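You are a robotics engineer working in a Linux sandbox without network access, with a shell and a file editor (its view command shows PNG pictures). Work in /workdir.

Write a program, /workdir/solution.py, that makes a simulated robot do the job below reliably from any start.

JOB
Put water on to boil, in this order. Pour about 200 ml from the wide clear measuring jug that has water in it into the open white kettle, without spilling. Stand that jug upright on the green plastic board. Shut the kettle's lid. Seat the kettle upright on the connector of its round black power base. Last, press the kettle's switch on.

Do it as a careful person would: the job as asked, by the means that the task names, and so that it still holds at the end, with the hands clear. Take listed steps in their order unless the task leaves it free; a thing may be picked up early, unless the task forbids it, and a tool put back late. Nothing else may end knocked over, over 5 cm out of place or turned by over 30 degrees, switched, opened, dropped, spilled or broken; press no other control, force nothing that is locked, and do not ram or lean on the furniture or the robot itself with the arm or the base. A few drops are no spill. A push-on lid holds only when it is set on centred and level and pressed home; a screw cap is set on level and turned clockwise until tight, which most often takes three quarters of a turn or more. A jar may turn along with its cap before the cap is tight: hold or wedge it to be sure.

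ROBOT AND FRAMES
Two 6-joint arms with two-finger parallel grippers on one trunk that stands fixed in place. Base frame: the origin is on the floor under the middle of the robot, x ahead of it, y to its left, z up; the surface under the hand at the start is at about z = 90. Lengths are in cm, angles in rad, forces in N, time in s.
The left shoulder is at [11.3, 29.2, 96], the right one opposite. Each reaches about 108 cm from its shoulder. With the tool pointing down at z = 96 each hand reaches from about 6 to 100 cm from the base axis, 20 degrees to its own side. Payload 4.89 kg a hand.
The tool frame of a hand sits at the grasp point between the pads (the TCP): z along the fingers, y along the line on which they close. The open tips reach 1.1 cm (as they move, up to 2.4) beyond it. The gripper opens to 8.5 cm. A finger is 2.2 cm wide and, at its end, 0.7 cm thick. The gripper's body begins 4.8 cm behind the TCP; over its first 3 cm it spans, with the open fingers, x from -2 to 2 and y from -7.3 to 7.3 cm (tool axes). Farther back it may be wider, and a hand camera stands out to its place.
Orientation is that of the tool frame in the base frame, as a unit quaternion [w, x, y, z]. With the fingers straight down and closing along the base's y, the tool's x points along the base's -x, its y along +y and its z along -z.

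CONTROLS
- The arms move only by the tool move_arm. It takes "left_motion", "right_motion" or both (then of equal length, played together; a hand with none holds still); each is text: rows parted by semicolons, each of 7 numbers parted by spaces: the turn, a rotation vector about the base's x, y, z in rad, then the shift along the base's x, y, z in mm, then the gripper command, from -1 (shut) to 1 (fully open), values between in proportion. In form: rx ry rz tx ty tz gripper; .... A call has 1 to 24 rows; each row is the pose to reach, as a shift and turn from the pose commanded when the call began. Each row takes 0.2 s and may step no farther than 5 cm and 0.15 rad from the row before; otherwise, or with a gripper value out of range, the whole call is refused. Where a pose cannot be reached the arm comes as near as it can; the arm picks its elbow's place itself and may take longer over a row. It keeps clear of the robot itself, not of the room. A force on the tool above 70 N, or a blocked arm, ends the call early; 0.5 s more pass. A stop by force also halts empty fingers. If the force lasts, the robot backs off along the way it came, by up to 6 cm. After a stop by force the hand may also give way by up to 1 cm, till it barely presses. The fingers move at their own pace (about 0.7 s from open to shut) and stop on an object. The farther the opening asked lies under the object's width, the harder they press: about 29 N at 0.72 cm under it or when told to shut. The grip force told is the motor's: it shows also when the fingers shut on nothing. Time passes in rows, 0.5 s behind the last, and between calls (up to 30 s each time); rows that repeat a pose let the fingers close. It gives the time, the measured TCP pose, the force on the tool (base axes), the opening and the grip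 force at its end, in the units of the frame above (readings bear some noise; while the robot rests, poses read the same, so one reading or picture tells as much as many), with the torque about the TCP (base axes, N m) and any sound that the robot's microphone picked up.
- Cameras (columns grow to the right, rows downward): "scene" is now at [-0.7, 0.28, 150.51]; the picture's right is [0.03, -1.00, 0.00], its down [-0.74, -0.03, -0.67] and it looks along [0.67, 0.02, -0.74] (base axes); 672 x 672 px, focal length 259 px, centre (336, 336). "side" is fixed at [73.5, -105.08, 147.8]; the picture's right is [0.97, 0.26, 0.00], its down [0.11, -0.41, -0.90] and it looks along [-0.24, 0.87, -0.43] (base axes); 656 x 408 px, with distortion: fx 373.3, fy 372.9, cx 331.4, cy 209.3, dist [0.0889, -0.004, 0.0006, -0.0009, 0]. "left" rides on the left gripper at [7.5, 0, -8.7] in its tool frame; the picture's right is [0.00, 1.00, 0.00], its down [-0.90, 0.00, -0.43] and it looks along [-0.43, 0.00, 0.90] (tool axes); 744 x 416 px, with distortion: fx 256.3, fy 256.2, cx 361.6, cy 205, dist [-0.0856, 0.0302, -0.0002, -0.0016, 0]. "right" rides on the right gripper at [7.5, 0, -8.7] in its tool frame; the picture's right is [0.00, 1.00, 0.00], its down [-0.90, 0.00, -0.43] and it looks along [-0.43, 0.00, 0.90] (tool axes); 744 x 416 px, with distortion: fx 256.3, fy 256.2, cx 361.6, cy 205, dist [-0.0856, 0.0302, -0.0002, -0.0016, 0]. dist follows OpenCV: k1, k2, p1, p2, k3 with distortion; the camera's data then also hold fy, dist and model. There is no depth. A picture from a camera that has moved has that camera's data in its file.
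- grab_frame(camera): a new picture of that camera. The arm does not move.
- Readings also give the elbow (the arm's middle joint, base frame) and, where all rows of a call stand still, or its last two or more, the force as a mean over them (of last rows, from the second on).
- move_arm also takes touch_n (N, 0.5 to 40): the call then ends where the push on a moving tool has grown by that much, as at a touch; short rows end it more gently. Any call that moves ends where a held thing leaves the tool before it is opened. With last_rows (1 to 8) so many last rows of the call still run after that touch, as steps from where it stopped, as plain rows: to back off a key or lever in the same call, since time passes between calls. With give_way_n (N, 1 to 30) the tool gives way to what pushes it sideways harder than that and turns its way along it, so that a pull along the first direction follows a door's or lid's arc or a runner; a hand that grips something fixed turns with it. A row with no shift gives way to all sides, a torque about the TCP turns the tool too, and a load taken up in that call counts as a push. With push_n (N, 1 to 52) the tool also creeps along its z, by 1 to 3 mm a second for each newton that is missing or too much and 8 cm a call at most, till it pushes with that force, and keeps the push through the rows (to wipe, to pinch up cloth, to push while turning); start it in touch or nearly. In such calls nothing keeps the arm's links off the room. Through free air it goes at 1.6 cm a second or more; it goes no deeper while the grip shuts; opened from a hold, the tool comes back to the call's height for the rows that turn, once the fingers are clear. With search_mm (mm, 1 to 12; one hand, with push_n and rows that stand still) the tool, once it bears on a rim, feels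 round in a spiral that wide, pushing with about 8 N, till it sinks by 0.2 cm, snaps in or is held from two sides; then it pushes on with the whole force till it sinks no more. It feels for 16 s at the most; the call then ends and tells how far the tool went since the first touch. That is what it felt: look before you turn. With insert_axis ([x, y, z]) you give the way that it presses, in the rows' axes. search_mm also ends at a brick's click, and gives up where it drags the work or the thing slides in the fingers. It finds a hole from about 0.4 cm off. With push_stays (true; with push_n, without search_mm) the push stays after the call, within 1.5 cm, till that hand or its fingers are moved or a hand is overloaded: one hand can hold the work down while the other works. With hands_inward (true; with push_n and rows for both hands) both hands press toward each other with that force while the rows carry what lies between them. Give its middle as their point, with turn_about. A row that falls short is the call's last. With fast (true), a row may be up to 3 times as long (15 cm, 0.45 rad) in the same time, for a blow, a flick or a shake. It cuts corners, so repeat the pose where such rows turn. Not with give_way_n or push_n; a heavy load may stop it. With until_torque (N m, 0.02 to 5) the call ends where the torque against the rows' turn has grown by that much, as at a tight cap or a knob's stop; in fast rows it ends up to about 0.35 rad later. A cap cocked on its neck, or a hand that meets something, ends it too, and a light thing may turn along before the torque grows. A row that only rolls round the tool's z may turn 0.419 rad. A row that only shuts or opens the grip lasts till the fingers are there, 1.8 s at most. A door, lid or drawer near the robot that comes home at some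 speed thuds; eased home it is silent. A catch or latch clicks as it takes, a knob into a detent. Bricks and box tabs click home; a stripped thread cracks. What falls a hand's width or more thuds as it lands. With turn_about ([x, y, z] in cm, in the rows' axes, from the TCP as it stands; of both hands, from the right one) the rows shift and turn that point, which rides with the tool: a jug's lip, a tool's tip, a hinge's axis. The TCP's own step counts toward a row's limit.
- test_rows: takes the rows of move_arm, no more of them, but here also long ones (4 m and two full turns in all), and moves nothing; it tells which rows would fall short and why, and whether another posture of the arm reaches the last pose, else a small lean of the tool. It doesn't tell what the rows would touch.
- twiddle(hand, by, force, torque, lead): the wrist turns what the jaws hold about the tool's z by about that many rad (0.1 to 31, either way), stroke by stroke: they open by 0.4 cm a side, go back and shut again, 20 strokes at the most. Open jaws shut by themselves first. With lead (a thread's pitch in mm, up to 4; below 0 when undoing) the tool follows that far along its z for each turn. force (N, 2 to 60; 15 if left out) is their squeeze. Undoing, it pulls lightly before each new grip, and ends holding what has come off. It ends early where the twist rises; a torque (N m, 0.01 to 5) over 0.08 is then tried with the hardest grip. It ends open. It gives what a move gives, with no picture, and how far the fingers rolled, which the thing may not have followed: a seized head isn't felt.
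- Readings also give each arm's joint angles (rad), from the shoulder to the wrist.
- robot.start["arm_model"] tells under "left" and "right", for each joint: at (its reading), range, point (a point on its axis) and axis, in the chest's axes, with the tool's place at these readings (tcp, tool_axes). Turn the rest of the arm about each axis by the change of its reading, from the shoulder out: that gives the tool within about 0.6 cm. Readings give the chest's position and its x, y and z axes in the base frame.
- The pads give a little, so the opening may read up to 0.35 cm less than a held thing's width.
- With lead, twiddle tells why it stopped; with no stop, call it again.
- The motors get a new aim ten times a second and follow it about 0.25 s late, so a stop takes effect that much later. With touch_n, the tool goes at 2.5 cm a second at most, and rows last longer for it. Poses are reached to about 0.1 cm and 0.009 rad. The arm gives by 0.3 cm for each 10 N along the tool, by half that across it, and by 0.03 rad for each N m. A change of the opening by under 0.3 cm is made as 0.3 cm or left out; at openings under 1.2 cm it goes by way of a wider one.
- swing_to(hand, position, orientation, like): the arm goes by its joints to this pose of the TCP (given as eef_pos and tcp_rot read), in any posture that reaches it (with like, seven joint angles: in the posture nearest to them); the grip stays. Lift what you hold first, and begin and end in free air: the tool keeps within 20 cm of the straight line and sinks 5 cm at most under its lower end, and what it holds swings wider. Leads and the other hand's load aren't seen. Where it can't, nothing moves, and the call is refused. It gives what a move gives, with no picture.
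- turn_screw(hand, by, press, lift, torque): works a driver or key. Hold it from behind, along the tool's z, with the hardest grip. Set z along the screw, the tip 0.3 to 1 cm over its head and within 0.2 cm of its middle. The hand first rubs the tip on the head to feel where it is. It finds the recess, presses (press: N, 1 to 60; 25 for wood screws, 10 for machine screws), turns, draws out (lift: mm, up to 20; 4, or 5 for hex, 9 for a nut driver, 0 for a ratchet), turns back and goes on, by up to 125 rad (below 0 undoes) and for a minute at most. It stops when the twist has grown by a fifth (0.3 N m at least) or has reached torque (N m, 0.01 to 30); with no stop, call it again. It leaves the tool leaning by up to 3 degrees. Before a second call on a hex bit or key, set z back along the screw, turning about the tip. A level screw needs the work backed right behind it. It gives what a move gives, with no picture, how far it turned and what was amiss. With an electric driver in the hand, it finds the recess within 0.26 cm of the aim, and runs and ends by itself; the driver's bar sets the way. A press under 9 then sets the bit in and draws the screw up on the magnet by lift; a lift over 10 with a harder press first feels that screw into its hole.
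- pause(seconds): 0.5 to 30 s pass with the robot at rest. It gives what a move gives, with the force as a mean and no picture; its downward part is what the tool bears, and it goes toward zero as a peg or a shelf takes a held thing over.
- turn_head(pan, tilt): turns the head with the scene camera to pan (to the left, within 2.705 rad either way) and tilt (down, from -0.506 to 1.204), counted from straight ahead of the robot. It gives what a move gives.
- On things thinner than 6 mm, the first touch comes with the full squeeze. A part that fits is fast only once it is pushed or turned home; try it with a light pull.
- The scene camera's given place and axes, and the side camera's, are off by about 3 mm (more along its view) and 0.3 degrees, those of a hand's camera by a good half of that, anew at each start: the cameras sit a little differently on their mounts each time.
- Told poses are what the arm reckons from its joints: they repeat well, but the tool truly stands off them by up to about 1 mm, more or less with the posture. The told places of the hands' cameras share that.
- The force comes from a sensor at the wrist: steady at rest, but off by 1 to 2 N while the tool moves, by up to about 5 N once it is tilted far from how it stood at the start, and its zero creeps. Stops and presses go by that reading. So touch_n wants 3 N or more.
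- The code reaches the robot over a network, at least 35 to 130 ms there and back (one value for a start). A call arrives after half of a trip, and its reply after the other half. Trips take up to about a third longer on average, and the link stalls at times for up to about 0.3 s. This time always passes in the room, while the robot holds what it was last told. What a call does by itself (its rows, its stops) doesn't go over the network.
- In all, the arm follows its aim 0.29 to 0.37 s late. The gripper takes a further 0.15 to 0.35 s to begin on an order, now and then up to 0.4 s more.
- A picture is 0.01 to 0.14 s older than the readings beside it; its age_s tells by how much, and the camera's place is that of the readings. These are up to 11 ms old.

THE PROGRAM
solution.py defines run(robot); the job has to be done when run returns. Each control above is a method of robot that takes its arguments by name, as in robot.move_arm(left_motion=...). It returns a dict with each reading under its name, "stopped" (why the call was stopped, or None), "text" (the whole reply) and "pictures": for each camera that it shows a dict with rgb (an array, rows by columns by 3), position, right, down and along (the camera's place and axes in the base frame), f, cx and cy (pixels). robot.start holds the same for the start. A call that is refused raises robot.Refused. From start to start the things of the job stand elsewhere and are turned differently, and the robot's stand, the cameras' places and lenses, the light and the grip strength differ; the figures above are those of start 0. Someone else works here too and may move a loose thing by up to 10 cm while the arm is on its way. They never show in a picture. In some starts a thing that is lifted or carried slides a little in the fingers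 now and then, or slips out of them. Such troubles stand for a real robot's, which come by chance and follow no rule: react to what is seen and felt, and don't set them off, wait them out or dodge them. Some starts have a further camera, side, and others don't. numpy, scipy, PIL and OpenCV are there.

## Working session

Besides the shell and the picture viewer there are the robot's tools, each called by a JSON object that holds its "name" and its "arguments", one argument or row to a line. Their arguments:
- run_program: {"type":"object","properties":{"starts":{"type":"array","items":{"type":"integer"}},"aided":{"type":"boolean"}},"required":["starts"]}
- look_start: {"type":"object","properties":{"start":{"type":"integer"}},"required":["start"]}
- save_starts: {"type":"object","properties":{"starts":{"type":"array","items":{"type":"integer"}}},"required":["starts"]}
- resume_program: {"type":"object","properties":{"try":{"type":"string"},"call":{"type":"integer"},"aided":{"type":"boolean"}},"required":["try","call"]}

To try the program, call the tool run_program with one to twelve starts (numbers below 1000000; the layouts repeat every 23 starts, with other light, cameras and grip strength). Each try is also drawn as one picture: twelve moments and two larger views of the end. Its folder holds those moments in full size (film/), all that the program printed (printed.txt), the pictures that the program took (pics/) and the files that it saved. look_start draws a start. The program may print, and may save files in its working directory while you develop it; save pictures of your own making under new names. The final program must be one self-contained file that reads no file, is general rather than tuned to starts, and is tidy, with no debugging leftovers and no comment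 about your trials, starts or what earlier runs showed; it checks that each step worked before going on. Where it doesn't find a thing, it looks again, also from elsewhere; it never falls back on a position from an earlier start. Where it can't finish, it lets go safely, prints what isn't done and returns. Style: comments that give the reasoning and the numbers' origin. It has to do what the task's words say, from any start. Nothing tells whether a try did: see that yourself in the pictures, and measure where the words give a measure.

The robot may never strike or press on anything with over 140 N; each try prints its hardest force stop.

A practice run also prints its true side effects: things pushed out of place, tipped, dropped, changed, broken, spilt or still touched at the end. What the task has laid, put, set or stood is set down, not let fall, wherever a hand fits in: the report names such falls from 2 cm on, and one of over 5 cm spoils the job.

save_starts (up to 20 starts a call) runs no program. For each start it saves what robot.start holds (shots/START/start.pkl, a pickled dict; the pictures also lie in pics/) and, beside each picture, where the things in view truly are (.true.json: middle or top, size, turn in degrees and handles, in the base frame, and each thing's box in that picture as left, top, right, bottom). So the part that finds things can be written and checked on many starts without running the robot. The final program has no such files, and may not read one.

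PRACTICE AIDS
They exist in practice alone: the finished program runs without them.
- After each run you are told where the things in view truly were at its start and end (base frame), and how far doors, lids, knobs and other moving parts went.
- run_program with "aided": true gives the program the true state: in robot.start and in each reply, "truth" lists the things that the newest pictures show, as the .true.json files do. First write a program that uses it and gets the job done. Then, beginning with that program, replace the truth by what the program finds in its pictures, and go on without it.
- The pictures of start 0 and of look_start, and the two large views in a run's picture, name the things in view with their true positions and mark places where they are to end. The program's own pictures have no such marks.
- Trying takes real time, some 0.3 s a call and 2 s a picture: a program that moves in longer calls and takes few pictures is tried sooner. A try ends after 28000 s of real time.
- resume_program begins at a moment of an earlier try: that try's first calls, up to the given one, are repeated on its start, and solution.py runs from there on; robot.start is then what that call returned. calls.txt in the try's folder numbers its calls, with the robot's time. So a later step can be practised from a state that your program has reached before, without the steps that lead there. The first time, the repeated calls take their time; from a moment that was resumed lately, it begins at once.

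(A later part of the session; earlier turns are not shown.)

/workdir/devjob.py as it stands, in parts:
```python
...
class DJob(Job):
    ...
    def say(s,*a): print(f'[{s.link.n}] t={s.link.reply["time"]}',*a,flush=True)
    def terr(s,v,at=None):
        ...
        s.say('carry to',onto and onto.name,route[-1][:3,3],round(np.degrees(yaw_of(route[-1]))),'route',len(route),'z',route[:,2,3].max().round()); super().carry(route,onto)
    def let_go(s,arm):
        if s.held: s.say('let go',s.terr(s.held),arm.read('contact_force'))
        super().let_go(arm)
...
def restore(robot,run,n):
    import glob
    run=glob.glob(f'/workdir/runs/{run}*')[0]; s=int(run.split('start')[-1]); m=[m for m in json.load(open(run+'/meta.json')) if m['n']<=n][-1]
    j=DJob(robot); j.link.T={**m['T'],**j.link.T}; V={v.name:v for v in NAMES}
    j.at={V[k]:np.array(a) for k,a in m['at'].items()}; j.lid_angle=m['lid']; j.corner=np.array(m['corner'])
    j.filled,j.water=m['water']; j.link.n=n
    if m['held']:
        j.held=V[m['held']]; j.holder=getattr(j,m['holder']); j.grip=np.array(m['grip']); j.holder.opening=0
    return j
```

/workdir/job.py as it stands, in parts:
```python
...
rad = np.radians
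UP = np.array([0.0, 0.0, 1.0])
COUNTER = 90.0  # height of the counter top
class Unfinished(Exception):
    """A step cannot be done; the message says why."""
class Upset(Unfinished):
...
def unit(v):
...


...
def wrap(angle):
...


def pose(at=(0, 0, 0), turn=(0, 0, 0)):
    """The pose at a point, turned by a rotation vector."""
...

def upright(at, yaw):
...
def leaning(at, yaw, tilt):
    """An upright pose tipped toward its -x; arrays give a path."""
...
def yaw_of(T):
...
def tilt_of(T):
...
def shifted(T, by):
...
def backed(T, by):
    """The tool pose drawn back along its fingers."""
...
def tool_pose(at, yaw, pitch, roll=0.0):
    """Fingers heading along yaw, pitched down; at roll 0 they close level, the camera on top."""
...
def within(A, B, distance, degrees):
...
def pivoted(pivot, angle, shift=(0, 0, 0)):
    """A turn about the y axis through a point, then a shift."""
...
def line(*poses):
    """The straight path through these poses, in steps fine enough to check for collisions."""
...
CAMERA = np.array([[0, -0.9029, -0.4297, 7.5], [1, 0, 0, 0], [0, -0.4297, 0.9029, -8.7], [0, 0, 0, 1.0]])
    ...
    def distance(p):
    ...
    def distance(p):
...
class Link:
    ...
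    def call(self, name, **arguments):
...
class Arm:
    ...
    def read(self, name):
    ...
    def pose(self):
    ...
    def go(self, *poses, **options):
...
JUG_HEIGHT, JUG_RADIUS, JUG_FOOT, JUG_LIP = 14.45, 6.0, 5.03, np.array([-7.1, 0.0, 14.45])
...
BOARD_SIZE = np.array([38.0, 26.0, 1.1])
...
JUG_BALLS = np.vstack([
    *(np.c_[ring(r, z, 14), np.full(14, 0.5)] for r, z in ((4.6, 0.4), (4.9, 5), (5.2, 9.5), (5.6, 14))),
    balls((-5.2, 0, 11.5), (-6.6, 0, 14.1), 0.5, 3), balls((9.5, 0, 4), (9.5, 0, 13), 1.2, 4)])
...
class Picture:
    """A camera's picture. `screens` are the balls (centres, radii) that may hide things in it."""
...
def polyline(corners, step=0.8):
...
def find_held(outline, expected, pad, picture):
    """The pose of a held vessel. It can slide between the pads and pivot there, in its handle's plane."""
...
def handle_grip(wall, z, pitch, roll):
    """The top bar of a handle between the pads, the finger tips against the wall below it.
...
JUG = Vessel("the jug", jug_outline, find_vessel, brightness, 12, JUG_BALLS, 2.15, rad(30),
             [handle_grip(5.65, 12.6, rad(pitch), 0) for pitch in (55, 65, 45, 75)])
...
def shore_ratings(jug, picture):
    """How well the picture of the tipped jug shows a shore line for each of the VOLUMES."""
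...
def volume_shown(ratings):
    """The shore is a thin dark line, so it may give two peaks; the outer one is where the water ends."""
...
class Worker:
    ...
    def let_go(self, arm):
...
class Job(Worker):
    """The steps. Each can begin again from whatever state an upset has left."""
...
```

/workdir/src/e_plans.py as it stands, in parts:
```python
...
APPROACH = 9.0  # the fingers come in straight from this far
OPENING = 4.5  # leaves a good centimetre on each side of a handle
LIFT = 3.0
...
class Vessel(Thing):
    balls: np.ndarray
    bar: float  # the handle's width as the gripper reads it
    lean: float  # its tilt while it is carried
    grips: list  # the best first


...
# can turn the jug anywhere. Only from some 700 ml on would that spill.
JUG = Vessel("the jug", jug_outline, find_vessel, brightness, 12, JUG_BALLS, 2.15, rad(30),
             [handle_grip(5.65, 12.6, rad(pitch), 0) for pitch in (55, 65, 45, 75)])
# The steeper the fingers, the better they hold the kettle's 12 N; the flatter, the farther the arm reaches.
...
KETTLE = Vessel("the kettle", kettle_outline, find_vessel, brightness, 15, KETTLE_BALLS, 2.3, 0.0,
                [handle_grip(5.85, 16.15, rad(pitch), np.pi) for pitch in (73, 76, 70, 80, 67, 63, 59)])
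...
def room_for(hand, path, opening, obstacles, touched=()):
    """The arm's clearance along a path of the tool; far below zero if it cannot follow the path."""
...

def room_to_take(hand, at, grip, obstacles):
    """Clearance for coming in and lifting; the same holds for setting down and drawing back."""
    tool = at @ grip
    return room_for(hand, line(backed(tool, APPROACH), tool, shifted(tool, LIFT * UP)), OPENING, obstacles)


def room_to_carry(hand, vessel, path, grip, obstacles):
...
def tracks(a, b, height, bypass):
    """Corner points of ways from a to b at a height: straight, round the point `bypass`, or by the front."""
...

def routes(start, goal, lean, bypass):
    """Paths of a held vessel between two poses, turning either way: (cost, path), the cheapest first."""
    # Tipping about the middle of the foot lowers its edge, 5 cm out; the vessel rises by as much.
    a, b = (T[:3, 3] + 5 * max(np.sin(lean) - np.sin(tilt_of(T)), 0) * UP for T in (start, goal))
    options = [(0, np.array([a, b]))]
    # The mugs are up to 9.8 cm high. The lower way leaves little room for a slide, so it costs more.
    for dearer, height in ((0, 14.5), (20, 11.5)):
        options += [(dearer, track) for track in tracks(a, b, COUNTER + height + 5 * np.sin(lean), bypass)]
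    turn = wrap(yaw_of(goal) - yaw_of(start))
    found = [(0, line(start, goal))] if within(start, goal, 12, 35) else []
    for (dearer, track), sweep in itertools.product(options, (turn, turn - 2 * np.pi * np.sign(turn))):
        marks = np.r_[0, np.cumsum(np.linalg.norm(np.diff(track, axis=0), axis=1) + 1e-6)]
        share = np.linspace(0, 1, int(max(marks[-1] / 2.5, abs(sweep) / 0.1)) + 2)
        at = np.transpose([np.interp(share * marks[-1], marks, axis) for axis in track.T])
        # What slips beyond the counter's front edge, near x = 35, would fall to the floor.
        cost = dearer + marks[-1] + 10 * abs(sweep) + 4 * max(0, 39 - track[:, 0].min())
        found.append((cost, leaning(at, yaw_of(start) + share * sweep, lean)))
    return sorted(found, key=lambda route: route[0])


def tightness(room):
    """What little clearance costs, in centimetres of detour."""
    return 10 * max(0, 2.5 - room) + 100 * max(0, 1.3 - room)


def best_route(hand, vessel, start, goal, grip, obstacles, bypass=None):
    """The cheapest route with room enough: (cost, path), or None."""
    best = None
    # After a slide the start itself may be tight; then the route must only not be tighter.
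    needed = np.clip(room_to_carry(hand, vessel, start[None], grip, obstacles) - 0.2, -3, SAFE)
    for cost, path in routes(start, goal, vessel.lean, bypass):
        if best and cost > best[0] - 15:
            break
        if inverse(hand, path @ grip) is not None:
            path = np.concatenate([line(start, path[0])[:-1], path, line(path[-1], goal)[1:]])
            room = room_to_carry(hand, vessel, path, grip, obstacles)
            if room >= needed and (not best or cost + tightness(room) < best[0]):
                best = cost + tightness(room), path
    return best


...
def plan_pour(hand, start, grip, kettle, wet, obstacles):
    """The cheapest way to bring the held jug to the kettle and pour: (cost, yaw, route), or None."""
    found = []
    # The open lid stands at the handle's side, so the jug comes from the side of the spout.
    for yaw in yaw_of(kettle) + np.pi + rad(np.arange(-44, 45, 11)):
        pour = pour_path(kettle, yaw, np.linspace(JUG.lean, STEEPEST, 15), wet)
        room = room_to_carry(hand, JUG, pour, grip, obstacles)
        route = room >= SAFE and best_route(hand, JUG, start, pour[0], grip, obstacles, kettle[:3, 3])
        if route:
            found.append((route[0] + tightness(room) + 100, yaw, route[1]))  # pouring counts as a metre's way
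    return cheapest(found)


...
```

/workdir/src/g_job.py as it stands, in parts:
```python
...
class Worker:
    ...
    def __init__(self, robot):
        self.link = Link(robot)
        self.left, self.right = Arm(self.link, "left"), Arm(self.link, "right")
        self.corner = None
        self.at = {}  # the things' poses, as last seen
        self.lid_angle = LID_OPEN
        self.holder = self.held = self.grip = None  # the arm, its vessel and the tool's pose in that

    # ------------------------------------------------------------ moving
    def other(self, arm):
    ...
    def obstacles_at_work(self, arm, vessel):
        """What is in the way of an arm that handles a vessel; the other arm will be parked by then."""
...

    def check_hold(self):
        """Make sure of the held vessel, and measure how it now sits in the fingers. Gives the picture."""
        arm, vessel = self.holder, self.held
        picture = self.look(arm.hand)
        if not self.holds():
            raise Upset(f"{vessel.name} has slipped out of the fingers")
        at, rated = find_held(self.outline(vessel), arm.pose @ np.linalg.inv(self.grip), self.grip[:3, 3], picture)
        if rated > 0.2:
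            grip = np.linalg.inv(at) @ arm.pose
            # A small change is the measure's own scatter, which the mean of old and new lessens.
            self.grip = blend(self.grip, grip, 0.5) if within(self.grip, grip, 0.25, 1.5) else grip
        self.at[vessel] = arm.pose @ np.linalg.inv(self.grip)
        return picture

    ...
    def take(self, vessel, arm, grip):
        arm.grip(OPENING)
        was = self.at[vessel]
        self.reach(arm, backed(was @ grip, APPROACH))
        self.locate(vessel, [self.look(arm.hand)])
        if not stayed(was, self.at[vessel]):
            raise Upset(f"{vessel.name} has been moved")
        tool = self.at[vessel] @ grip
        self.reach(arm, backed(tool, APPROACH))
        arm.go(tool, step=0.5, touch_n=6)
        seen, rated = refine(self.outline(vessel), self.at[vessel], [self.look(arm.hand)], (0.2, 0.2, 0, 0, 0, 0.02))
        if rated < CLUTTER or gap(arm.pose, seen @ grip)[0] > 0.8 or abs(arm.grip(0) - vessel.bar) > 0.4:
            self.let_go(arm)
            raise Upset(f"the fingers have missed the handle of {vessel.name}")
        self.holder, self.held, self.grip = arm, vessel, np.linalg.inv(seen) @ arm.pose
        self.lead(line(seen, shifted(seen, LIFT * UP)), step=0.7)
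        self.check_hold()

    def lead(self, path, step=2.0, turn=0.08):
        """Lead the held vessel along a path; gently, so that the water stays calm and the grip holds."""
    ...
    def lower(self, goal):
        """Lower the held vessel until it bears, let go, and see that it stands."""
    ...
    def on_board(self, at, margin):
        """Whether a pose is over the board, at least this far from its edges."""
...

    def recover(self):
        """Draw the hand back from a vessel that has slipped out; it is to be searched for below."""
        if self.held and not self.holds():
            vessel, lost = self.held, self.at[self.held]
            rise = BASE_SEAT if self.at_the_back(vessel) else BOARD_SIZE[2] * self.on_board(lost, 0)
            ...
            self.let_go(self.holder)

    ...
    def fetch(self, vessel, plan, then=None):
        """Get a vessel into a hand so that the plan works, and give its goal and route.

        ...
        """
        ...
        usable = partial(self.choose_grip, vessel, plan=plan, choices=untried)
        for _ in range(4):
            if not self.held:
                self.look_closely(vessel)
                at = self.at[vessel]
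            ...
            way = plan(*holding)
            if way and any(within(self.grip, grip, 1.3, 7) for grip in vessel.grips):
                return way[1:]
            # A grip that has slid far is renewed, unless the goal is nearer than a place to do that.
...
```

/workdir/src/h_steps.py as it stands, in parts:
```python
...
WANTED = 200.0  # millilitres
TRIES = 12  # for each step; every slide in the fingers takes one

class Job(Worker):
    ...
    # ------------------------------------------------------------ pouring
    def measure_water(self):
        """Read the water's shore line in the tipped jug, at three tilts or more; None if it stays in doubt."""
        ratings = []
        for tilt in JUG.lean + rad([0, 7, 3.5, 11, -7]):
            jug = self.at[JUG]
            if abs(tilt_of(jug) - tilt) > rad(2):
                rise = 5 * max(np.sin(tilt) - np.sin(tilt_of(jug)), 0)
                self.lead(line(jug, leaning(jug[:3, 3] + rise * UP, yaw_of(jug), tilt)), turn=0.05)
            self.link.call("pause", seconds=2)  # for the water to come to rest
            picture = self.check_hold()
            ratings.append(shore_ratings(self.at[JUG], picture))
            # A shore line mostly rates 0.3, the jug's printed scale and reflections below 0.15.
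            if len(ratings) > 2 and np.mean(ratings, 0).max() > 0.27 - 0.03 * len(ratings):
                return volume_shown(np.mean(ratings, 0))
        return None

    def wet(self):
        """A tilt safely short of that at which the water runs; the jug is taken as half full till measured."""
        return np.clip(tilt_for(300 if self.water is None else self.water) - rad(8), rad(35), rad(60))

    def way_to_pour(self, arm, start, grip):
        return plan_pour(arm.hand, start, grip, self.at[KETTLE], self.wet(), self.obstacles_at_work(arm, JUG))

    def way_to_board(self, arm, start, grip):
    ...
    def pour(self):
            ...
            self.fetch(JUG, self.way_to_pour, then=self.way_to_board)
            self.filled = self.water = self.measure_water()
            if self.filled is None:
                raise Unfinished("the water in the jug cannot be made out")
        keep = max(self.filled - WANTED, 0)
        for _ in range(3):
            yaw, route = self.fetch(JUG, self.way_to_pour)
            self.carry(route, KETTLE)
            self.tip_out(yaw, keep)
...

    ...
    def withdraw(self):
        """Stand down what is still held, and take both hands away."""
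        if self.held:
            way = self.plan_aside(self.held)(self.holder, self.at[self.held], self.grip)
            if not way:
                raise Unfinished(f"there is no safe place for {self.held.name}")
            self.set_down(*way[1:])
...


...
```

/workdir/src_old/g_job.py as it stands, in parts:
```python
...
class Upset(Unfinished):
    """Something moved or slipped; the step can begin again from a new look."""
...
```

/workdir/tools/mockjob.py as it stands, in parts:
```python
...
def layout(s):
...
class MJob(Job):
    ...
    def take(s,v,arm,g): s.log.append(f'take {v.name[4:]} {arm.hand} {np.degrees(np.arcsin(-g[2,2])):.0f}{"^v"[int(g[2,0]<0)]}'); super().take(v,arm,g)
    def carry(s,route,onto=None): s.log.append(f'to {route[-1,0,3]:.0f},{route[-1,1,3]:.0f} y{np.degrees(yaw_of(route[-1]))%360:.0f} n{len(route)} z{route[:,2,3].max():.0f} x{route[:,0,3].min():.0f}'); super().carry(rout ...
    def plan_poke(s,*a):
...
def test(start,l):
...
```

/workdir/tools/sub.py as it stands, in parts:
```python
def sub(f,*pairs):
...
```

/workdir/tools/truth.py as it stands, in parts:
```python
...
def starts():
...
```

View /workdir/runs/021_start22/film.png

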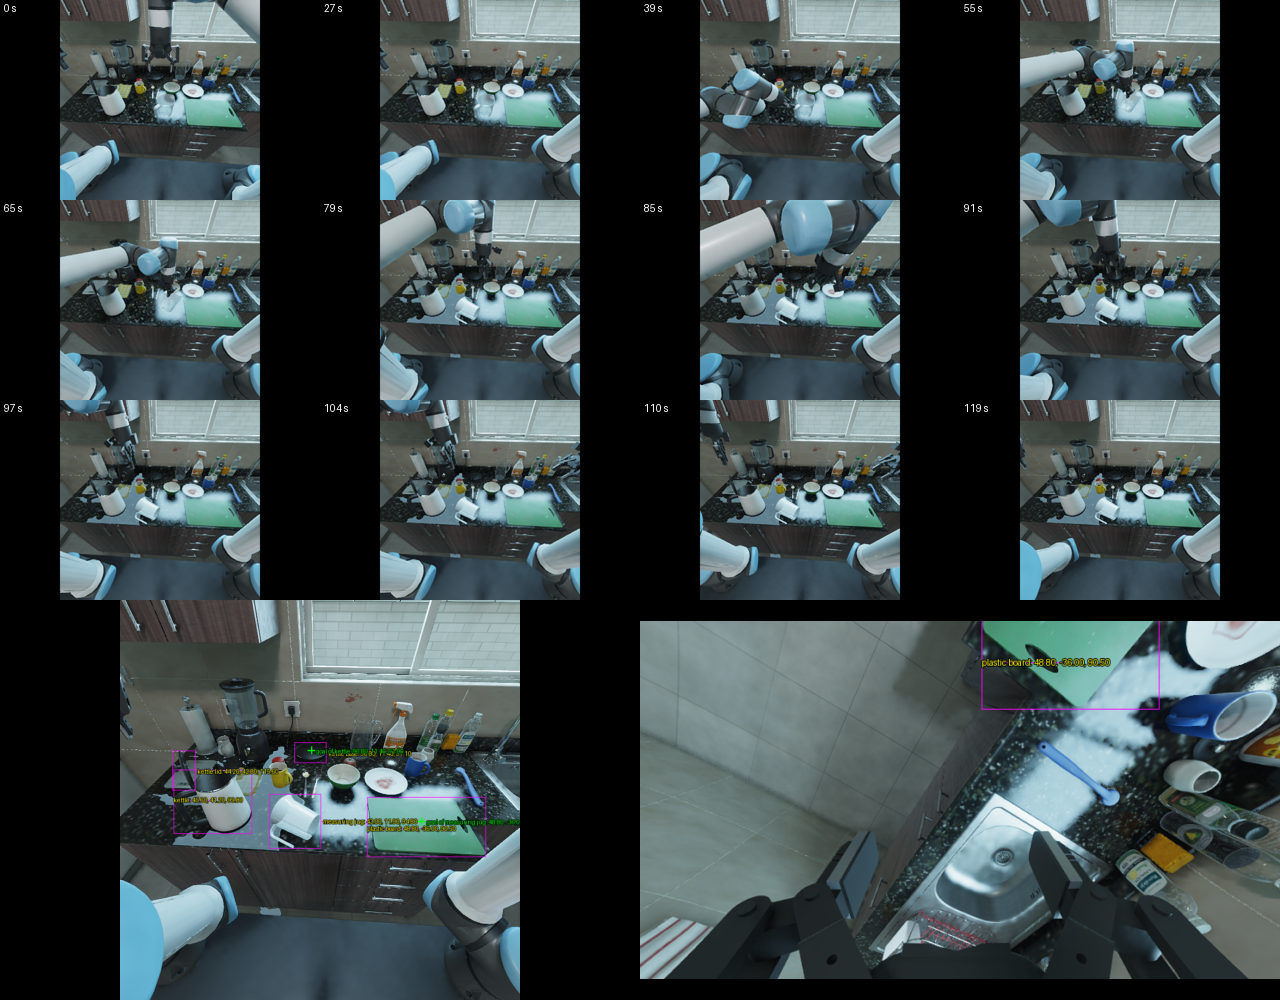

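```bash
cd /workdir; export OMP_NUM_THREADS=1; cat > tools/mockside.py <<'EOF'
import sys; sys.path[:0]=['/workdir/tools','/workdir']
from mockjob import *
import os
def side_grip(side,pitch):
    return tool_pose((9.45,0.7*side,10.3-1.2*np.sin(pitch)),-side*np.pi/2,pitch,0)
if os.environ.get('P'):
    JUG.grips=[side_grip(s,rad(float(p))) for p in os.environ['P'].split(',') for s in (1,-1)]
if os.environ.get('H'):
    JUG.grips=[handle_grip(5.65,12.6,rad(float(p)),0) for p in os.environ['H'].split(',')]
_routes=J.routes
J.routes=lambda s,g,lean,b:_routes(s,g,min(lean,rad(float(os.environ.get('L',0)))),b)
def take(s,v,arm,g): s.log.append(f'take {v.name[4:]} {arm.hand} {np.degrees(np.arcsin(-g[2,2])):.0f} s{g[1,3]:.0f}'); Job.take(s,v,arm,g)
MJob.take=take
MJob.shut_lid=MJob.seat_kettle=MJob.press_switch=lambda s:None
def mw(s): return s.water or 260
MJob.measure_water=mw
for s in [s for s in TR.starts() if s<23 or s==28]:
    l=layout(s); t=time.time()
    try: o=test(s,l)
    except Exception: o=traceback.format_exc()
    print(s,np.round(l[0][:2,3]),round(np.degrees(yaw_of(l[0]))),np.round(l[1][:2,3]),round(np.degrees(yaw_of(l[1]))),o,round(time.time()-t),flush=True)
EOF
(P=15,35 timeout 550 python tools/mockside.py > viz/mockA.txt 2>&1 &); H=65,55,75,45 timeout 550 python tools/mockside.py > viz/mockB.txt 2>&1; sleep 5; cat viz/mockA.txt; echo; cat viz/mockB.txt
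```

```text
0 [39.  4.] -85 [48. 34.] 110 ('take jug left 35 s1; to 48,13 y268 n16 z107 x39; to 44,-37 y330 n29 z107 x44', 52, 24, 132.5) 4
1 [42.  2.] -33 [48. 22.] 94 ('take jug right 35 s-1; to 61,5 y307 n18 z107 x42; to 44,-34 y300 n26 z107 x44', 53, 24, 137.0) 4
2 [41.  9.] -150 [45. 41.] -97 ('take jug left 15 s1; to 41,9 y180 n9 z93 x41; take jug left 35 s-1; to 32,58 y127 n31 z107 x27; to 44,-36 y195 n52 z107 x21', 85, 40, 208.6) 53
3 [49. 16.] -66 [46. 51.] 67 ('take jug left 35 s1; to 50,30 y280 n16 z107 x49; to 50,-29 y330 n33 z107 x50', 51, 24, 130.6) 3
4 [ 51. -12.] 174 [50. 20.] 100 ('take jug right 35 s1; to 51,-12 y180 n5 z93 x51; take jug right 35 s-1; to 61,2 y302 n50 z107 x51; to 54,-41 y300 n27 z107 x54', 84, 39, 207.2) 5
6 [42. 13.] -18 [49. 41.] 179 ('take jug right 35 s-1; to 67,29 y326 n23 z107 x42; to 44,-30 y330 n37 z107 x44', 59, 28, 152.0) 5
9 [48.  1.] 164 [44. 34.] -84 ('take jug left 35 s1; to 46,8 y210 n12 z93 x46; take jug left 35 s-1; to 34,53 y118 n32 z107 x26; to 46,67 y150 n18 z107 x34; take jug left 35 s-1; to 47,-49 y195 n56 z104 x26', 111, 51, 263.3) 351

0 [39.  4.] -85 [48. 34.] 110 ('take jug left 65 s0; to 48,13 y268 n16 z107 x39; to 44,-37 y135 n32 z107 x44', 52, 24, 137.3) 5
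1 [42.  2.] -33 [48. 22.] 94 ('take jug left 65 s0; to 49,0 y274 n18 z107 x42; to 44,-34 y150 n30 z107 x44', 55, 26, 140.6) 3
2 [41.  9.] -150 [45. 41.] -97 ('take jug left 65 s0; to 32,58 y127 n57 z107 x21; to 44,-36 y105 n63 z107 x32', 78, 42, 194.5) 35
3 [49. 16.] -66 [46. 51.] 67 ('take jug left 65 s0; to 54,31 y291 n17 z107 x49; to 50,-29 y45 n33 z107 x50', 50, 24, 126.5) 2
4 [ 51. -12.] 174 [50. 20.] 100 ('take jug left 65 s0; to 45,-1 y258 n23 z107 x45; to 54,-41 y165 n26 z107 x45', 51, 24, 131.2) 3
```

```bash
cd /workdir; export OMP_NUM_THREADS=1; pkill -f mockside; cat > tools/wat2.py <<'EOF'
"""upright versus tipped readings of the water in the pictures of a run without meta"""
import sys,json,glob,re; sys.path[:0]=['/workdir','/workdir/tools']
from devlib import *
from PIL import Image
def load(f):
    d=json.load(open(f[:-3]+'json')); d['rgb']=np.array(Image.open(f).convert('RGB'))
    C=pose(d['position']); C[:3,:3]=np.c_[d['right'],d['down'],d['along']]
    tool=C@np.linalg.inv(CAMERA); tool[:3,:3]=Rotation.from_matrix(tool[:3,:3]).as_matrix()
    return Picture(d,(np.zeros((0,3)),np.zeros(0))),tool
if __name__=='__main__':
  for run in sorted(glob.glob('/workdir/runs/'+sys.argv[1])):
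    fs=[f for f in sorted(glob.glob(run+'/pics/*.png')) if not f.endswith(('scene.png','side.png')) and '/000_' not in f][2:8]
    o=[]; grip=None
    for f in fs:
        p,tool=load(f)
        if grip is None: grip=handle_grip(5.65,12.6,np.arcsin(-tool[2,2]),0)
        at,r=find_held(jug_outline,tool@np.linalg.inv(grip),grip[:3,3],p)
        if r<.25: o.append('-'); continue
        grip=np.linalg.inv(at)@tool; R=shore_ratings(at,p)
        o.append(f't{np.degrees(tilt_of(at)):.0f}:{volume_shown(R):.0f}({R.max():.2f})')
    print(run[-11:],f'g{np.degrees(np.arcsin(-grip[2,2])):.0f}',' '.join(o),re.findall(r'of (\d+) ml',open(run+'/printed.txt').read()),flush=True)
EOF
python tools/wat2.py '021_*'; python tools/wat2.py '01[67]_*'
```

```text
021_start10 g75 - t2:342(0.18) t1:56(0.45) t0:270(0.42) - - ['268']
021_start15 g71 t3:194(0.18) t4:276(0.36) t3:268(0.44) - - - ['272']
021_start16 g55 t0:280(0.38) t0:282(0.40) t0:288(0.33) t0:282(0.30) - - ['280']
021_start17 g56 t1:266(0.39) t1:270(0.46) t30:278(0.31) t37:276(0.29) t34:276(0.29) t30:270(0.31) ['276']
021_start18 g45 t1:62(0.39) t1:58(0.42) t30:296(0.32) t37:294(0.33) t34:294(0.33) t30:302(0.27) ['294']
021_start19 g55 t1:260(0.35) t0:264(0.34) t30:262(0.43) t37:260(0.43) t34:262(0.44) t30:260(0.44) ['262']
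021_start20 g50 t1:276(0.40) t5:282(0.42) t30:260(0.31) t37:278(0.27) t34:254(0.31) t30:278(0.37) ['256']
021_start21 g52 t0:246(0.40) t0:248(0.37) t33:250(0.30) t37:250(0.31) t34:250(0.32) t25:240(0.36) []
021_start22 g54 t1:248(0.41) t0:268(0.48) t31:264(0.32) t37:260(0.32) t34:264(0.33) - []
021_start25 g41 t0:254(0.42) t1:252(0.45) t33:246(0.28) t37:244(0.31) t34:246(0.27) t30:248(0.41) ['244']
/021_start4 g5 t0:262(0.34) t7:312(0.22) t15:232(0.38) t18:496(0.08) []
/021_start9 g38 t0:256(0.26) t4:254(0.27) t33:250(0.32) t37:248(0.29) t34:248(0.31) t25:226(0.34) ['248']
/016_start0 g54 t1:254(0.42) t0:256(0.40) t30:256(0.42) t37:256(0.32) t31:252(0.45) t30:258(0.45) ['248']
016_start13 g65 t1:58(0.45) t1:278(0.42) t30:264(0.42) t37:264(0.36) t31:274(0.40) t30:292(0.26) ['264']
/016_start6 g55 t0:250(0.40) t0:256(0.39) t30:250(0.43) t37:248(0.45) t30:258(0.43) t30:258(0.33) ['244']
017_start11 g55 t1:278(0.35) t0:274(0.30) t30:284(0.42) t37:284(0.44) t30:294(0.42) t30:288(0.42) ['284']
017_start13 g65 t1:58(0.48) t1:284(0.41) t30:266(0.43) t37:264(0.37) t31:262(0.41) t30:262(0.27) ['262']
017_start14 g55 t0:250(0.43) t0:250(0.40) t30:252(0.44) t37:250(0.45) t30:254(0.41) t30:252(0.31) ['250']
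017_start28 g44 t0:280(0.31) t1:282(0.34) t30:280(0.38) t37:276(0.38) t30:280(0.37) t30:280(0.28) ['272']
```

```bash
cd /workdir; cp -r src src_021; cat tools/sub.py; cat > /tmp/e1.py <<'EOF'
import sys; sys.path.insert(0,'/workdir/tools')
from sub import sub
sub('e_plans.py',
'''    lean: float  # its tilt while it is carried
''','''    lean: float  # its tilt while it is carried high
''',
'''JUG = Vessel("the jug", jug_outline, find_vessel, brightness, 12, JUG_BALLS, 2.15, rad(30),
             [handle_grip(5.65, 12.6, rad(pitch), 0) for pitch in (55, 65, 45, 75)])''',
'''JUG = Vessel("the jug", jug_outline, find_vessel, brightness, 12, JUG_BALLS, 2.15, rad(30),
             [handle_grip(5.65, 12.6, rad(pitch), 0) for pitch in (65, 55, 75, 47)])''',
'''def room_to_take(hand, at, grip, obstacles):
    """Clearance for coming in and lifting; the same holds for setting down and drawing back."""
    tool = at @ grip
    return room_for(hand, line(backed(tool, APPROACH), tool, shifted(tool, LIFT * UP)), OPENING, obstacles)
''','''def drawn_back(tool):
    """Back along the fingers, but rising by 45 degrees at least: a grip that has slid may be nearly level."""
    x, y, z = -tool[:3, 2]
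    return shifted(tool, APPROACH * unit(np.array([x, y, max(z, np.hypot(x, y))])))


def room_to_take(hand, at, grip, obstacles):
    """Clearance for coming in and lifting; the same holds for setting down and drawing back."""
    tool = at @ grip
    return room_for(hand, line(drawn_back(tool), tool, shifted(tool, LIFT * UP)), OPENING, obstacles)
''')
s=open('/workdir/src/e_plans.py').read()
a=s.index('def routes('); b=s.index('def tightness(')
s=s[:a]+'''def skimming(track, obstacles):
    """The track, brought down to just over the counter wherever that is bare for 9.5 cm around."""
    at = np.vstack([track[0], polyline(track, 2.0), track[-1]])
    bare = np.min([distance(at * (1, 1, 0) + (COUNTER + 10) * UP) for distance in obstacles], 0) > 9.5
    bare[[0, -1]] = False
    least = np.where(bare, COUNTER + LIFT + 1, at[:, 2])
    at[1:-1, 2] = (least - 2 * np.linalg.norm(at[1:-1, None, :2] - at[:, :2], axis=2)).max(1)  # slopes of 2 in 1
    return at


def sag(tilt):
    """How far the edge of a tipped vessel's foot is below its middle."""
    return JUG_FOOT * np.sin(np.asarray(tilt))[..., None] * UP


def routes(start, goal, lean, obstacles, bypass):
    """Paths of a held vessel between two poses, turning either way: (cost, path), the cheapest first.

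    A jug that slips stays standing if it is upright and low. So it is carried like that as far as it can
    be, and tipped by `lean` as it rises. It turns while low, all along, or while high; if the arm can do
    none of these, it is tipped all the way.
    """
    a, b = (T[:3, 3] - sag(tilt_of(T)) for T in (start, goal))
    options = [(0, np.array([a, b]))]
    # The mugs are up to 9.8 cm high. The lower way leaves little room for a slide, so it costs more.
    for dearer, height in ((0, 14.5), (20, 11.5)):
        options += [(dearer, track) for track in tracks(a, b, COUNTER + height, bypass)]
    turn = wrap(yaw_of(goal) - yaw_of(start))
    found = [(0, line(start, goal))] if within(start, goal, 12, 35) else []
    for dearer, track in options:
        track = skimming(track, obstacles) if lean else track
        steps = np.r_[0, np.linalg.norm(np.diff(track, axis=0), axis=1) + 1e-6]
        high = np.clip((track[:, 2] - COUNTER - 8) / 5, 0, 1)
        manners = [(high, 1 - high), (high, 1), (high, high), (high * 0 + 1, 1)] if lean else [(high * 0, 1)]
        for (tipped, turning), sweep in itertools.product(manners, (turn, turn - 2 * np.pi * np.sign(turn))):
            turns = steps * (turning + 1e-6)
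            turns *= sweep / turns.sum()
            marks = np.cumsum(np.maximum(steps / 2.5, np.abs(turns) / 0.1))
            even = np.linspace(0, marks[-1], int(marks[-1]) + 2)
            *at, yaw, tilt = (np.interp(even, marks, part) for part in (*track.T, np.cumsum(turns), lean * tipped))
            # The tipped part counts double. What slips beyond the front edge, near x = 35, falls to the floor.
            cost = dearer + (steps + 10 * np.abs(turns)) @ (1 + tipped) + 4 * max(0, 39 - track[:, 0].min())
            found.append((cost, leaning(np.transpose(at) + sag(tilt), yaw_of(start) + yaw, tilt)))
    return sorted(found, key=lambda route: route[0])


'''+s[b:]
s=s.replace("routes(start, goal, vessel.lean, bypass)","routes(start, goal, vessel.lean, obstacles, bypass)")
s=s.replace("found.append((route[0] + tightness(room) + 100, yaw, route[1]))  # pouring counts as a metre's way","found.append((route[0] + tightness(room) + 200, yaw, route[1]))  # pouring counts as two metres' way")
open('/workdir/src/e_plans.py','w').write(s)

sub('g_job.py',
'''        self.holder = self.held = self.grip = None  # the arm, its vessel and the tool's pose in that
''','''        self.holder = self.held = None  # the arm and its vessel
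        self.grip = self.taken = None  # the tool's pose in that vessel: now, and as it was taken
''',
'''    def check_hold(self):''','''    def sound(self):
        """Whether the handle is still so deep between the pads that the finger tips can brace the vessel."""
        return within(self.taken, self.grip, 1.1, 12)

    def check_hold(self):''',
'''        self.holder, self.held, self.grip = arm, vessel, np.linalg.inv(seen) @ arm.pose
        self.lead(line(seen, shifted(seen, LIFT * UP)), step=0.7)
        self.check_hold()
''','''        self.holder, self.held = arm, vessel
        self.grip = self.taken = np.linalg.inv(seen) @ arm.pose
        self.lead(line(seen, shifted(seen, LIFT * UP)), step=0.7)
        self.check_hold()
        if not self.sound():
            raise Upset(f"{vessel.name} has slid in the fingers")
''',
'''        self.holder = self.held = self.grip = None
        arm.go(backed(arm.pose, APPROACH), step=1.5)
''','''        self.holder = self.held = None
        arm.go(drawn_back(arm.pose), step=1.5)
''',
'''    def recover(self):''','''    def stand_down(self):
        """Stand the held vessel right below where it is, if the counter or the board is bare there.

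        If the arm cannot turn it upright, the hand keeps its slant, and the vessel pivots back in the fingers.
        """
        vessel, arm, at = self.held, self.holder, self.at[self.held]
        obstacles, over_board = self.obstacles_at_work(arm, vessel), self.on_board(at, 0)
        shifts = sorted(itertools.product(range(-10, 11, 2), repeat=2), key=np.linalg.norm)
        for pivot, shift in itertools.product((0, -tilt_of(at)), shifts):
            grip = pivoted(self.grip[:3, 3], pivot) @ self.grip
            goal = upright((*at[:2, 3] + shift, COUNTER + BOARD_SIZE[2] * over_board), yaw_of(at))
            start, (depth, side, _) = arm.pose @ np.linalg.inv(grip), self.corner - goal[:3, 3]
            if (54 < depth < 71 and side > 9 and (self.on_board(goal, 7) if over_board else not self.on_board(goal, -8))
                    and room_to_take(arm.hand, goal, grip, obstacles) > 0
                    and room_to_carry(arm.hand, vessel, shifted(line(start, goal), 2 * UP), grip, obstacles) > 0):
                self.grip, self.at[vessel] = grip, start
                self.lower(goal)
                return

    def recover(self):''',
'''        for _ in range(4):
            if not self.held:
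''','''        if self.held and not self.sound():
            self.stand_down()
        for _ in range(4):
            if not self.held:
''',
'''            if way and any(within(self.grip, grip, 1.3, 7) for grip in vessel.grips):
''','''            if way and self.sound():
''')

s=open('/workdir/src/h_steps.py').read()
a=s.index('    def measure_water('); b=s.index('    def wet(')
s=s[:a]+'''    def measure_water(self):
        """Read the water's shore line in the tipped jug, at three tilts or more; None if it stays in doubt."""
        start, arm, ratings, volume = self.at[JUG], self.holder, [], None
        foot, floor = start[:3, 3] - sag(tilt_of(start)), COUNTER + BOARD_SIZE[2] * self.on_board(start, -JUG_FOOT)
        if foot[2] < floor + LIFT + 2:
            foot[2] = floor + 1  # so the counter would catch the tipped jug before the fingers lose it
        for tilt in JUG.lean + rad([0, 7, 3.5, -7, 11]):
            path = line(self.at[JUG], leaning(foot + sag(tilt), yaw_of(start), tilt))
            if volume or room_to_carry(arm.hand, JUG, path[1:], self.grip, self.obstacles_at_work(arm, JUG)) < 0.4:
                continue
            self.lead(path, turn=0.05)
            self.link.call("pause", seconds=2)  # for the water to come to rest
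            picture = self.check_hold()
            if not self.sound():
                return None
            ratings.append(shore_ratings(self.at[JUG], picture))
            # A shore line mostly rates 0.3, the jug's printed scale and reflections below 0.15.
            if len(ratings) > 2 and np.mean(ratings, 0).max() > 0.27 - 0.03 * len(ratings):
                volume = volume_shown(np.mean(ratings, 0))
        self.lead(line(self.at[JUG], start), turn=0.05)
        return volume

'''+s[b:]
open('/workdir/src/h_steps.py','w').write(s)
sub('h_steps.py',
'''            self.filled = self.water = self.measure_water()
            if self.filled is None:
                raise Unfinished("the water in the jug cannot be made out")
''','''            self.filled = self.water = self.measure_water()
        if self.filled is None:  # beside the kettle there is room to tip it, and the background is another
            self.carry(self.fetch(JUG, self.way_to_pour)[1], KETTLE)
            self.filled = self.water = self.measure_water()
        if self.filled is None:
            raise Upset("the water in the jug cannot be made out")
''',
'''TRIES = 12''','''TRIES = 16''',
'''        if self.held:
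            way = self.plan_aside''','''        if self.held:
            self.stand_down()
        if self.held:
            way = self.plan_aside''')
EOF
python /tmp/e1.py; ./build.sh; cat build.sh
python - <<'EOF'
import re
s=open('/workdir/tools/mockjob.py').read()
s=s.replace('''z{route[:,2,3].max():.0f} x{route[:,0,3].min():.0f}')''','''z{route[:,2,3].max():.0f} x{route[:,0,3].min():.0f} hi{(route[:,2,2]<.99).sum()} lowtip{((route[:,2,2]<.97)&(route[:,2,3]<98)).sum()}')''')
s=s.replace("[:600]","[:900]")
open('/workdir/tools/mockjob.py','w').write(s)
EOF
export OMP_NUM_THREADS=1; (timeout 560 python tools/mockjob.py 0 1 2 3 4 6 9 10 11 13 > viz/mockA.txt 2>&1 &); timeout 560 python tools/mockjob.py 14 15 16 17 18 19 20 21 22 28 > viz/mockB.txt 2>&1; sleep 10; cat viz/mockA.txt viz/mockB.txt | sed 's/poke left [0-9]*; take kettle.*poke left/.../'
```

```text
def sub(f,*pairs):
    s=open('/workdir/src/'+f).read()
    for a,b in zip(pairs[::2],pairs[1::2]):
        assert s.count(a)==1,(f,a,s.count(a)); s=s.replace(a,b)
    open('/workdir/src/'+f,'w').write(s)
#!/bin/bash
cd /workdir; cat src/[a-z]_*.py > job.py
0 [39.  4.] -85 [48. 34.] 110 ('take jug left 65^; to 48,13 y268 n11 z107 x39 hi4 lowtip0; to 44,-37 y135 n27 z107 x44 hi4 lowtip0; ... 10', 120, 47, 282.4) 20
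1 [42.  2.] -33 [48. 22.] 94 ('take jug left 65^; to 45,1 y263 n16 z107 x42 hi4 lowtip0; to 44,-34 y150 n24 z107 x44 hi4 lowtip0; ... 5', 117, 45, 275.1) 19
2 [41.  9.] -150 [45. 41.] -97 ('take jug left 65^; to 51,61 y72 n42 z107 x21 hi6 lowtip0; to 44,-36 y75 n48 z107 x44 hi30 lowtip0; ... 4', 137, 58, 328.0) 79
3 [49. 16.] -66 [46. 51.] 67 ('take jug left 65^; to 54,31 y291 n13 z107 x49 hi4 lowtip0; to 50,-29 y45 n30 z107 x50 hi4 lowtip0; ... 3', 121, 48, 285.0) 17
4 [ 51. -12.] 174 [50. 20.] 100 ('take jug left 65^; to 45,-1 y258 n20 z107 x45 hi4 lowtip0; to 54,-41 y165 n22 z107 x45 hi4 lowtip0; ... 3', 120, 47, 284.8) 17
6 [42. 13.] -18 [49. 41.] 179 ('take jug left 65^; to 64,26 y315 n15 z107 x42 hi6 lowtip0; to 44,-30 y45 n33 z107 x44 hi9 lowtip0; ... 3', 120, 47, 283.2) 22
9 [48.  1.] 164 [44. 34.] -84 ('take jug left 65^; to 57,51 y52 n47 z107 x48 hi37 lowtip0; to 48,-41 y60 n47 z107 x48 hi24 lowtip0; ... 9', 137, 59, 325.1) 57
10 [46. -3.] -17 [46. 25.] -134 ('take jug left 75^; to 47,-3 y0 n7 z93 x46 hi0 lowtip0; take jug left 65^; to 68,25 y2 n24 z107 x47 hi22 lowtip9; to 49,-36 y60 n34 z107 x49 hi13 lowtip0; ... 10', 142, 56, 333.7) 51
11 [40. -6.] -38 [43. 14.] 166 ('take jug right 65^; to 57,-2 y313 n12 z107 x40 hi5 lowtip0; to 42,-41 y315 n22 z107 x42 hi10 lowtip0; ... 6', 118, 45, 279.4) 19
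13 [49. -5.] 1 [43. 20.] -99 ('take jug left 65^; to 57,36 y48 n27 z107 x49 hi18 lowtip0; to 49,-36 y90 n39 z107 x49 hi22 lowtip0; ... 11', 130, 53, 309.0) 49
14 [45.  1.] -87 [49. 23.] -5 ('take jug left 65^; to 33,9 y219 n15 z107 x33 hi4 lowtip0; to 50,-34 y150 n25 z107 x33 hi4 lowtip0; ... 21', 136, 52, 319.1) 18
15 [43. -8.] -79 [45. 35.] -84 ('take jug left 75^; to 46,-8 y240 n11 z94 x43 hi0 lowtip0; take jug left 65^; to 58,52 y52 n34 z107 x46 hi25 lowtip0; to 49,-41 y75 n48 z107 x49 hi24 lowtip0; ... 7', 153, 63, 359.1) 102
16 [ 46. -14.] 95 [47. 24.] -166 ('take jug right 65^; to 46,-14 y60 n10 z93 x46 hi0 lowtip0; take jug left 65^; to 65,13 y330 n27 z107 x46 hi10 lowtip0; to 46,-43 y75 n33 z107 x46 hi9 lowtip0; ... 7', 150, 59, 355.8) 40
17 [39. -7.] 173 [46. 24.] -122 ('take jug left 65^; to 66,29 y14 n44 z107 x39 hi36 lowtip0; to 44,-36 y75 n35 z107 x44 hi18 lowtip0; ... 7', 129, 53, 309.9) 53
18 [46. -8.] -166 [42. 22.] 0 ('take jug left 65^; to 27,8 y224 n16 z107 x27 hi4 lowtip0; to 49,-41 y135 n27 z107 x27 hi4 lowtip0; ... 6', 141, 55, 324.9) 23
19 [41.  0.] 2 [43. 46.] 73 ('take jug left 65^; to 49,26 y286 n19 z107 x41 hi4 lowtip0; to 49,-36 y60 n31 z107 x49 hi4 lowtip0; ... 3', 125, 50, 297.6) 20
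20 [42. 15.] 121 [47. 39.] 111 ('take jug left 65^; to 47,18 y269 n41 z107 x42 hi7 lowtip0; to 49,-31 y165 n25 z107 x47 hi4 lowtip0; ... 21', 127, 51, 298.5) 20
21 [40. -3.] 43 [42. 43.] -18 ('take jug left 65^; to 26,57 y140 n32 z107 x25 hi4 lowtip0; to 44,-34 y105 n50 z107 x25 hi9 lowtip0; ... 12', 133, 55, 315.3) 42
22 [46. -1.] 133 [48. 39.] 128 ('take jug left 65^; to 50,18 y275 n43 z107 x46 hi4 lowtip0; to 49,-36 y150 n27 z107 x49 hi4 lowtip0; ... 4', 130, 53, 311.6) 24
28 [ 43. -15.] 171 [44. 25.] -36 ('take jug left 65^; to 33,43 y122 n60 z107 x20 hi4 lowtip0; to 46,-46 y75 n60 z107 x33 hi29 lowtip0; ... 21', 146, 63, 346.8) 52
```

```bash
cd /workdir; ./build.sh; grep -c "def stand_down\|def skimming\|def sound" job.py; awk 'length>120' job.py; python - <<'EOF'
s=open('/workdir/devjob.py').read()
if 'j.taken' not in s:
    s=s.replace("j.grip=np.array(m['grip']);","j.grip=j.taken=np.array(m['grip']);")
if 'def stand_down' not in s:
    s=s.replace("    def let_go(s,arm):","    def stand_down(s):\n        s.say('stand down',s.terr(s.held)); super().stand_down(); s.say('stood down',not s.held)\n    def let_go(s,arm):")
open('/workdir/devjob.py','w').write(s)
EOF
cp solution.py solution_021.py; printf "import sys; sys.path.insert(0,'/workdir')\nfrom devjob import run\n" > solution.py; python -c "import devjob"
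```

```text
3
```

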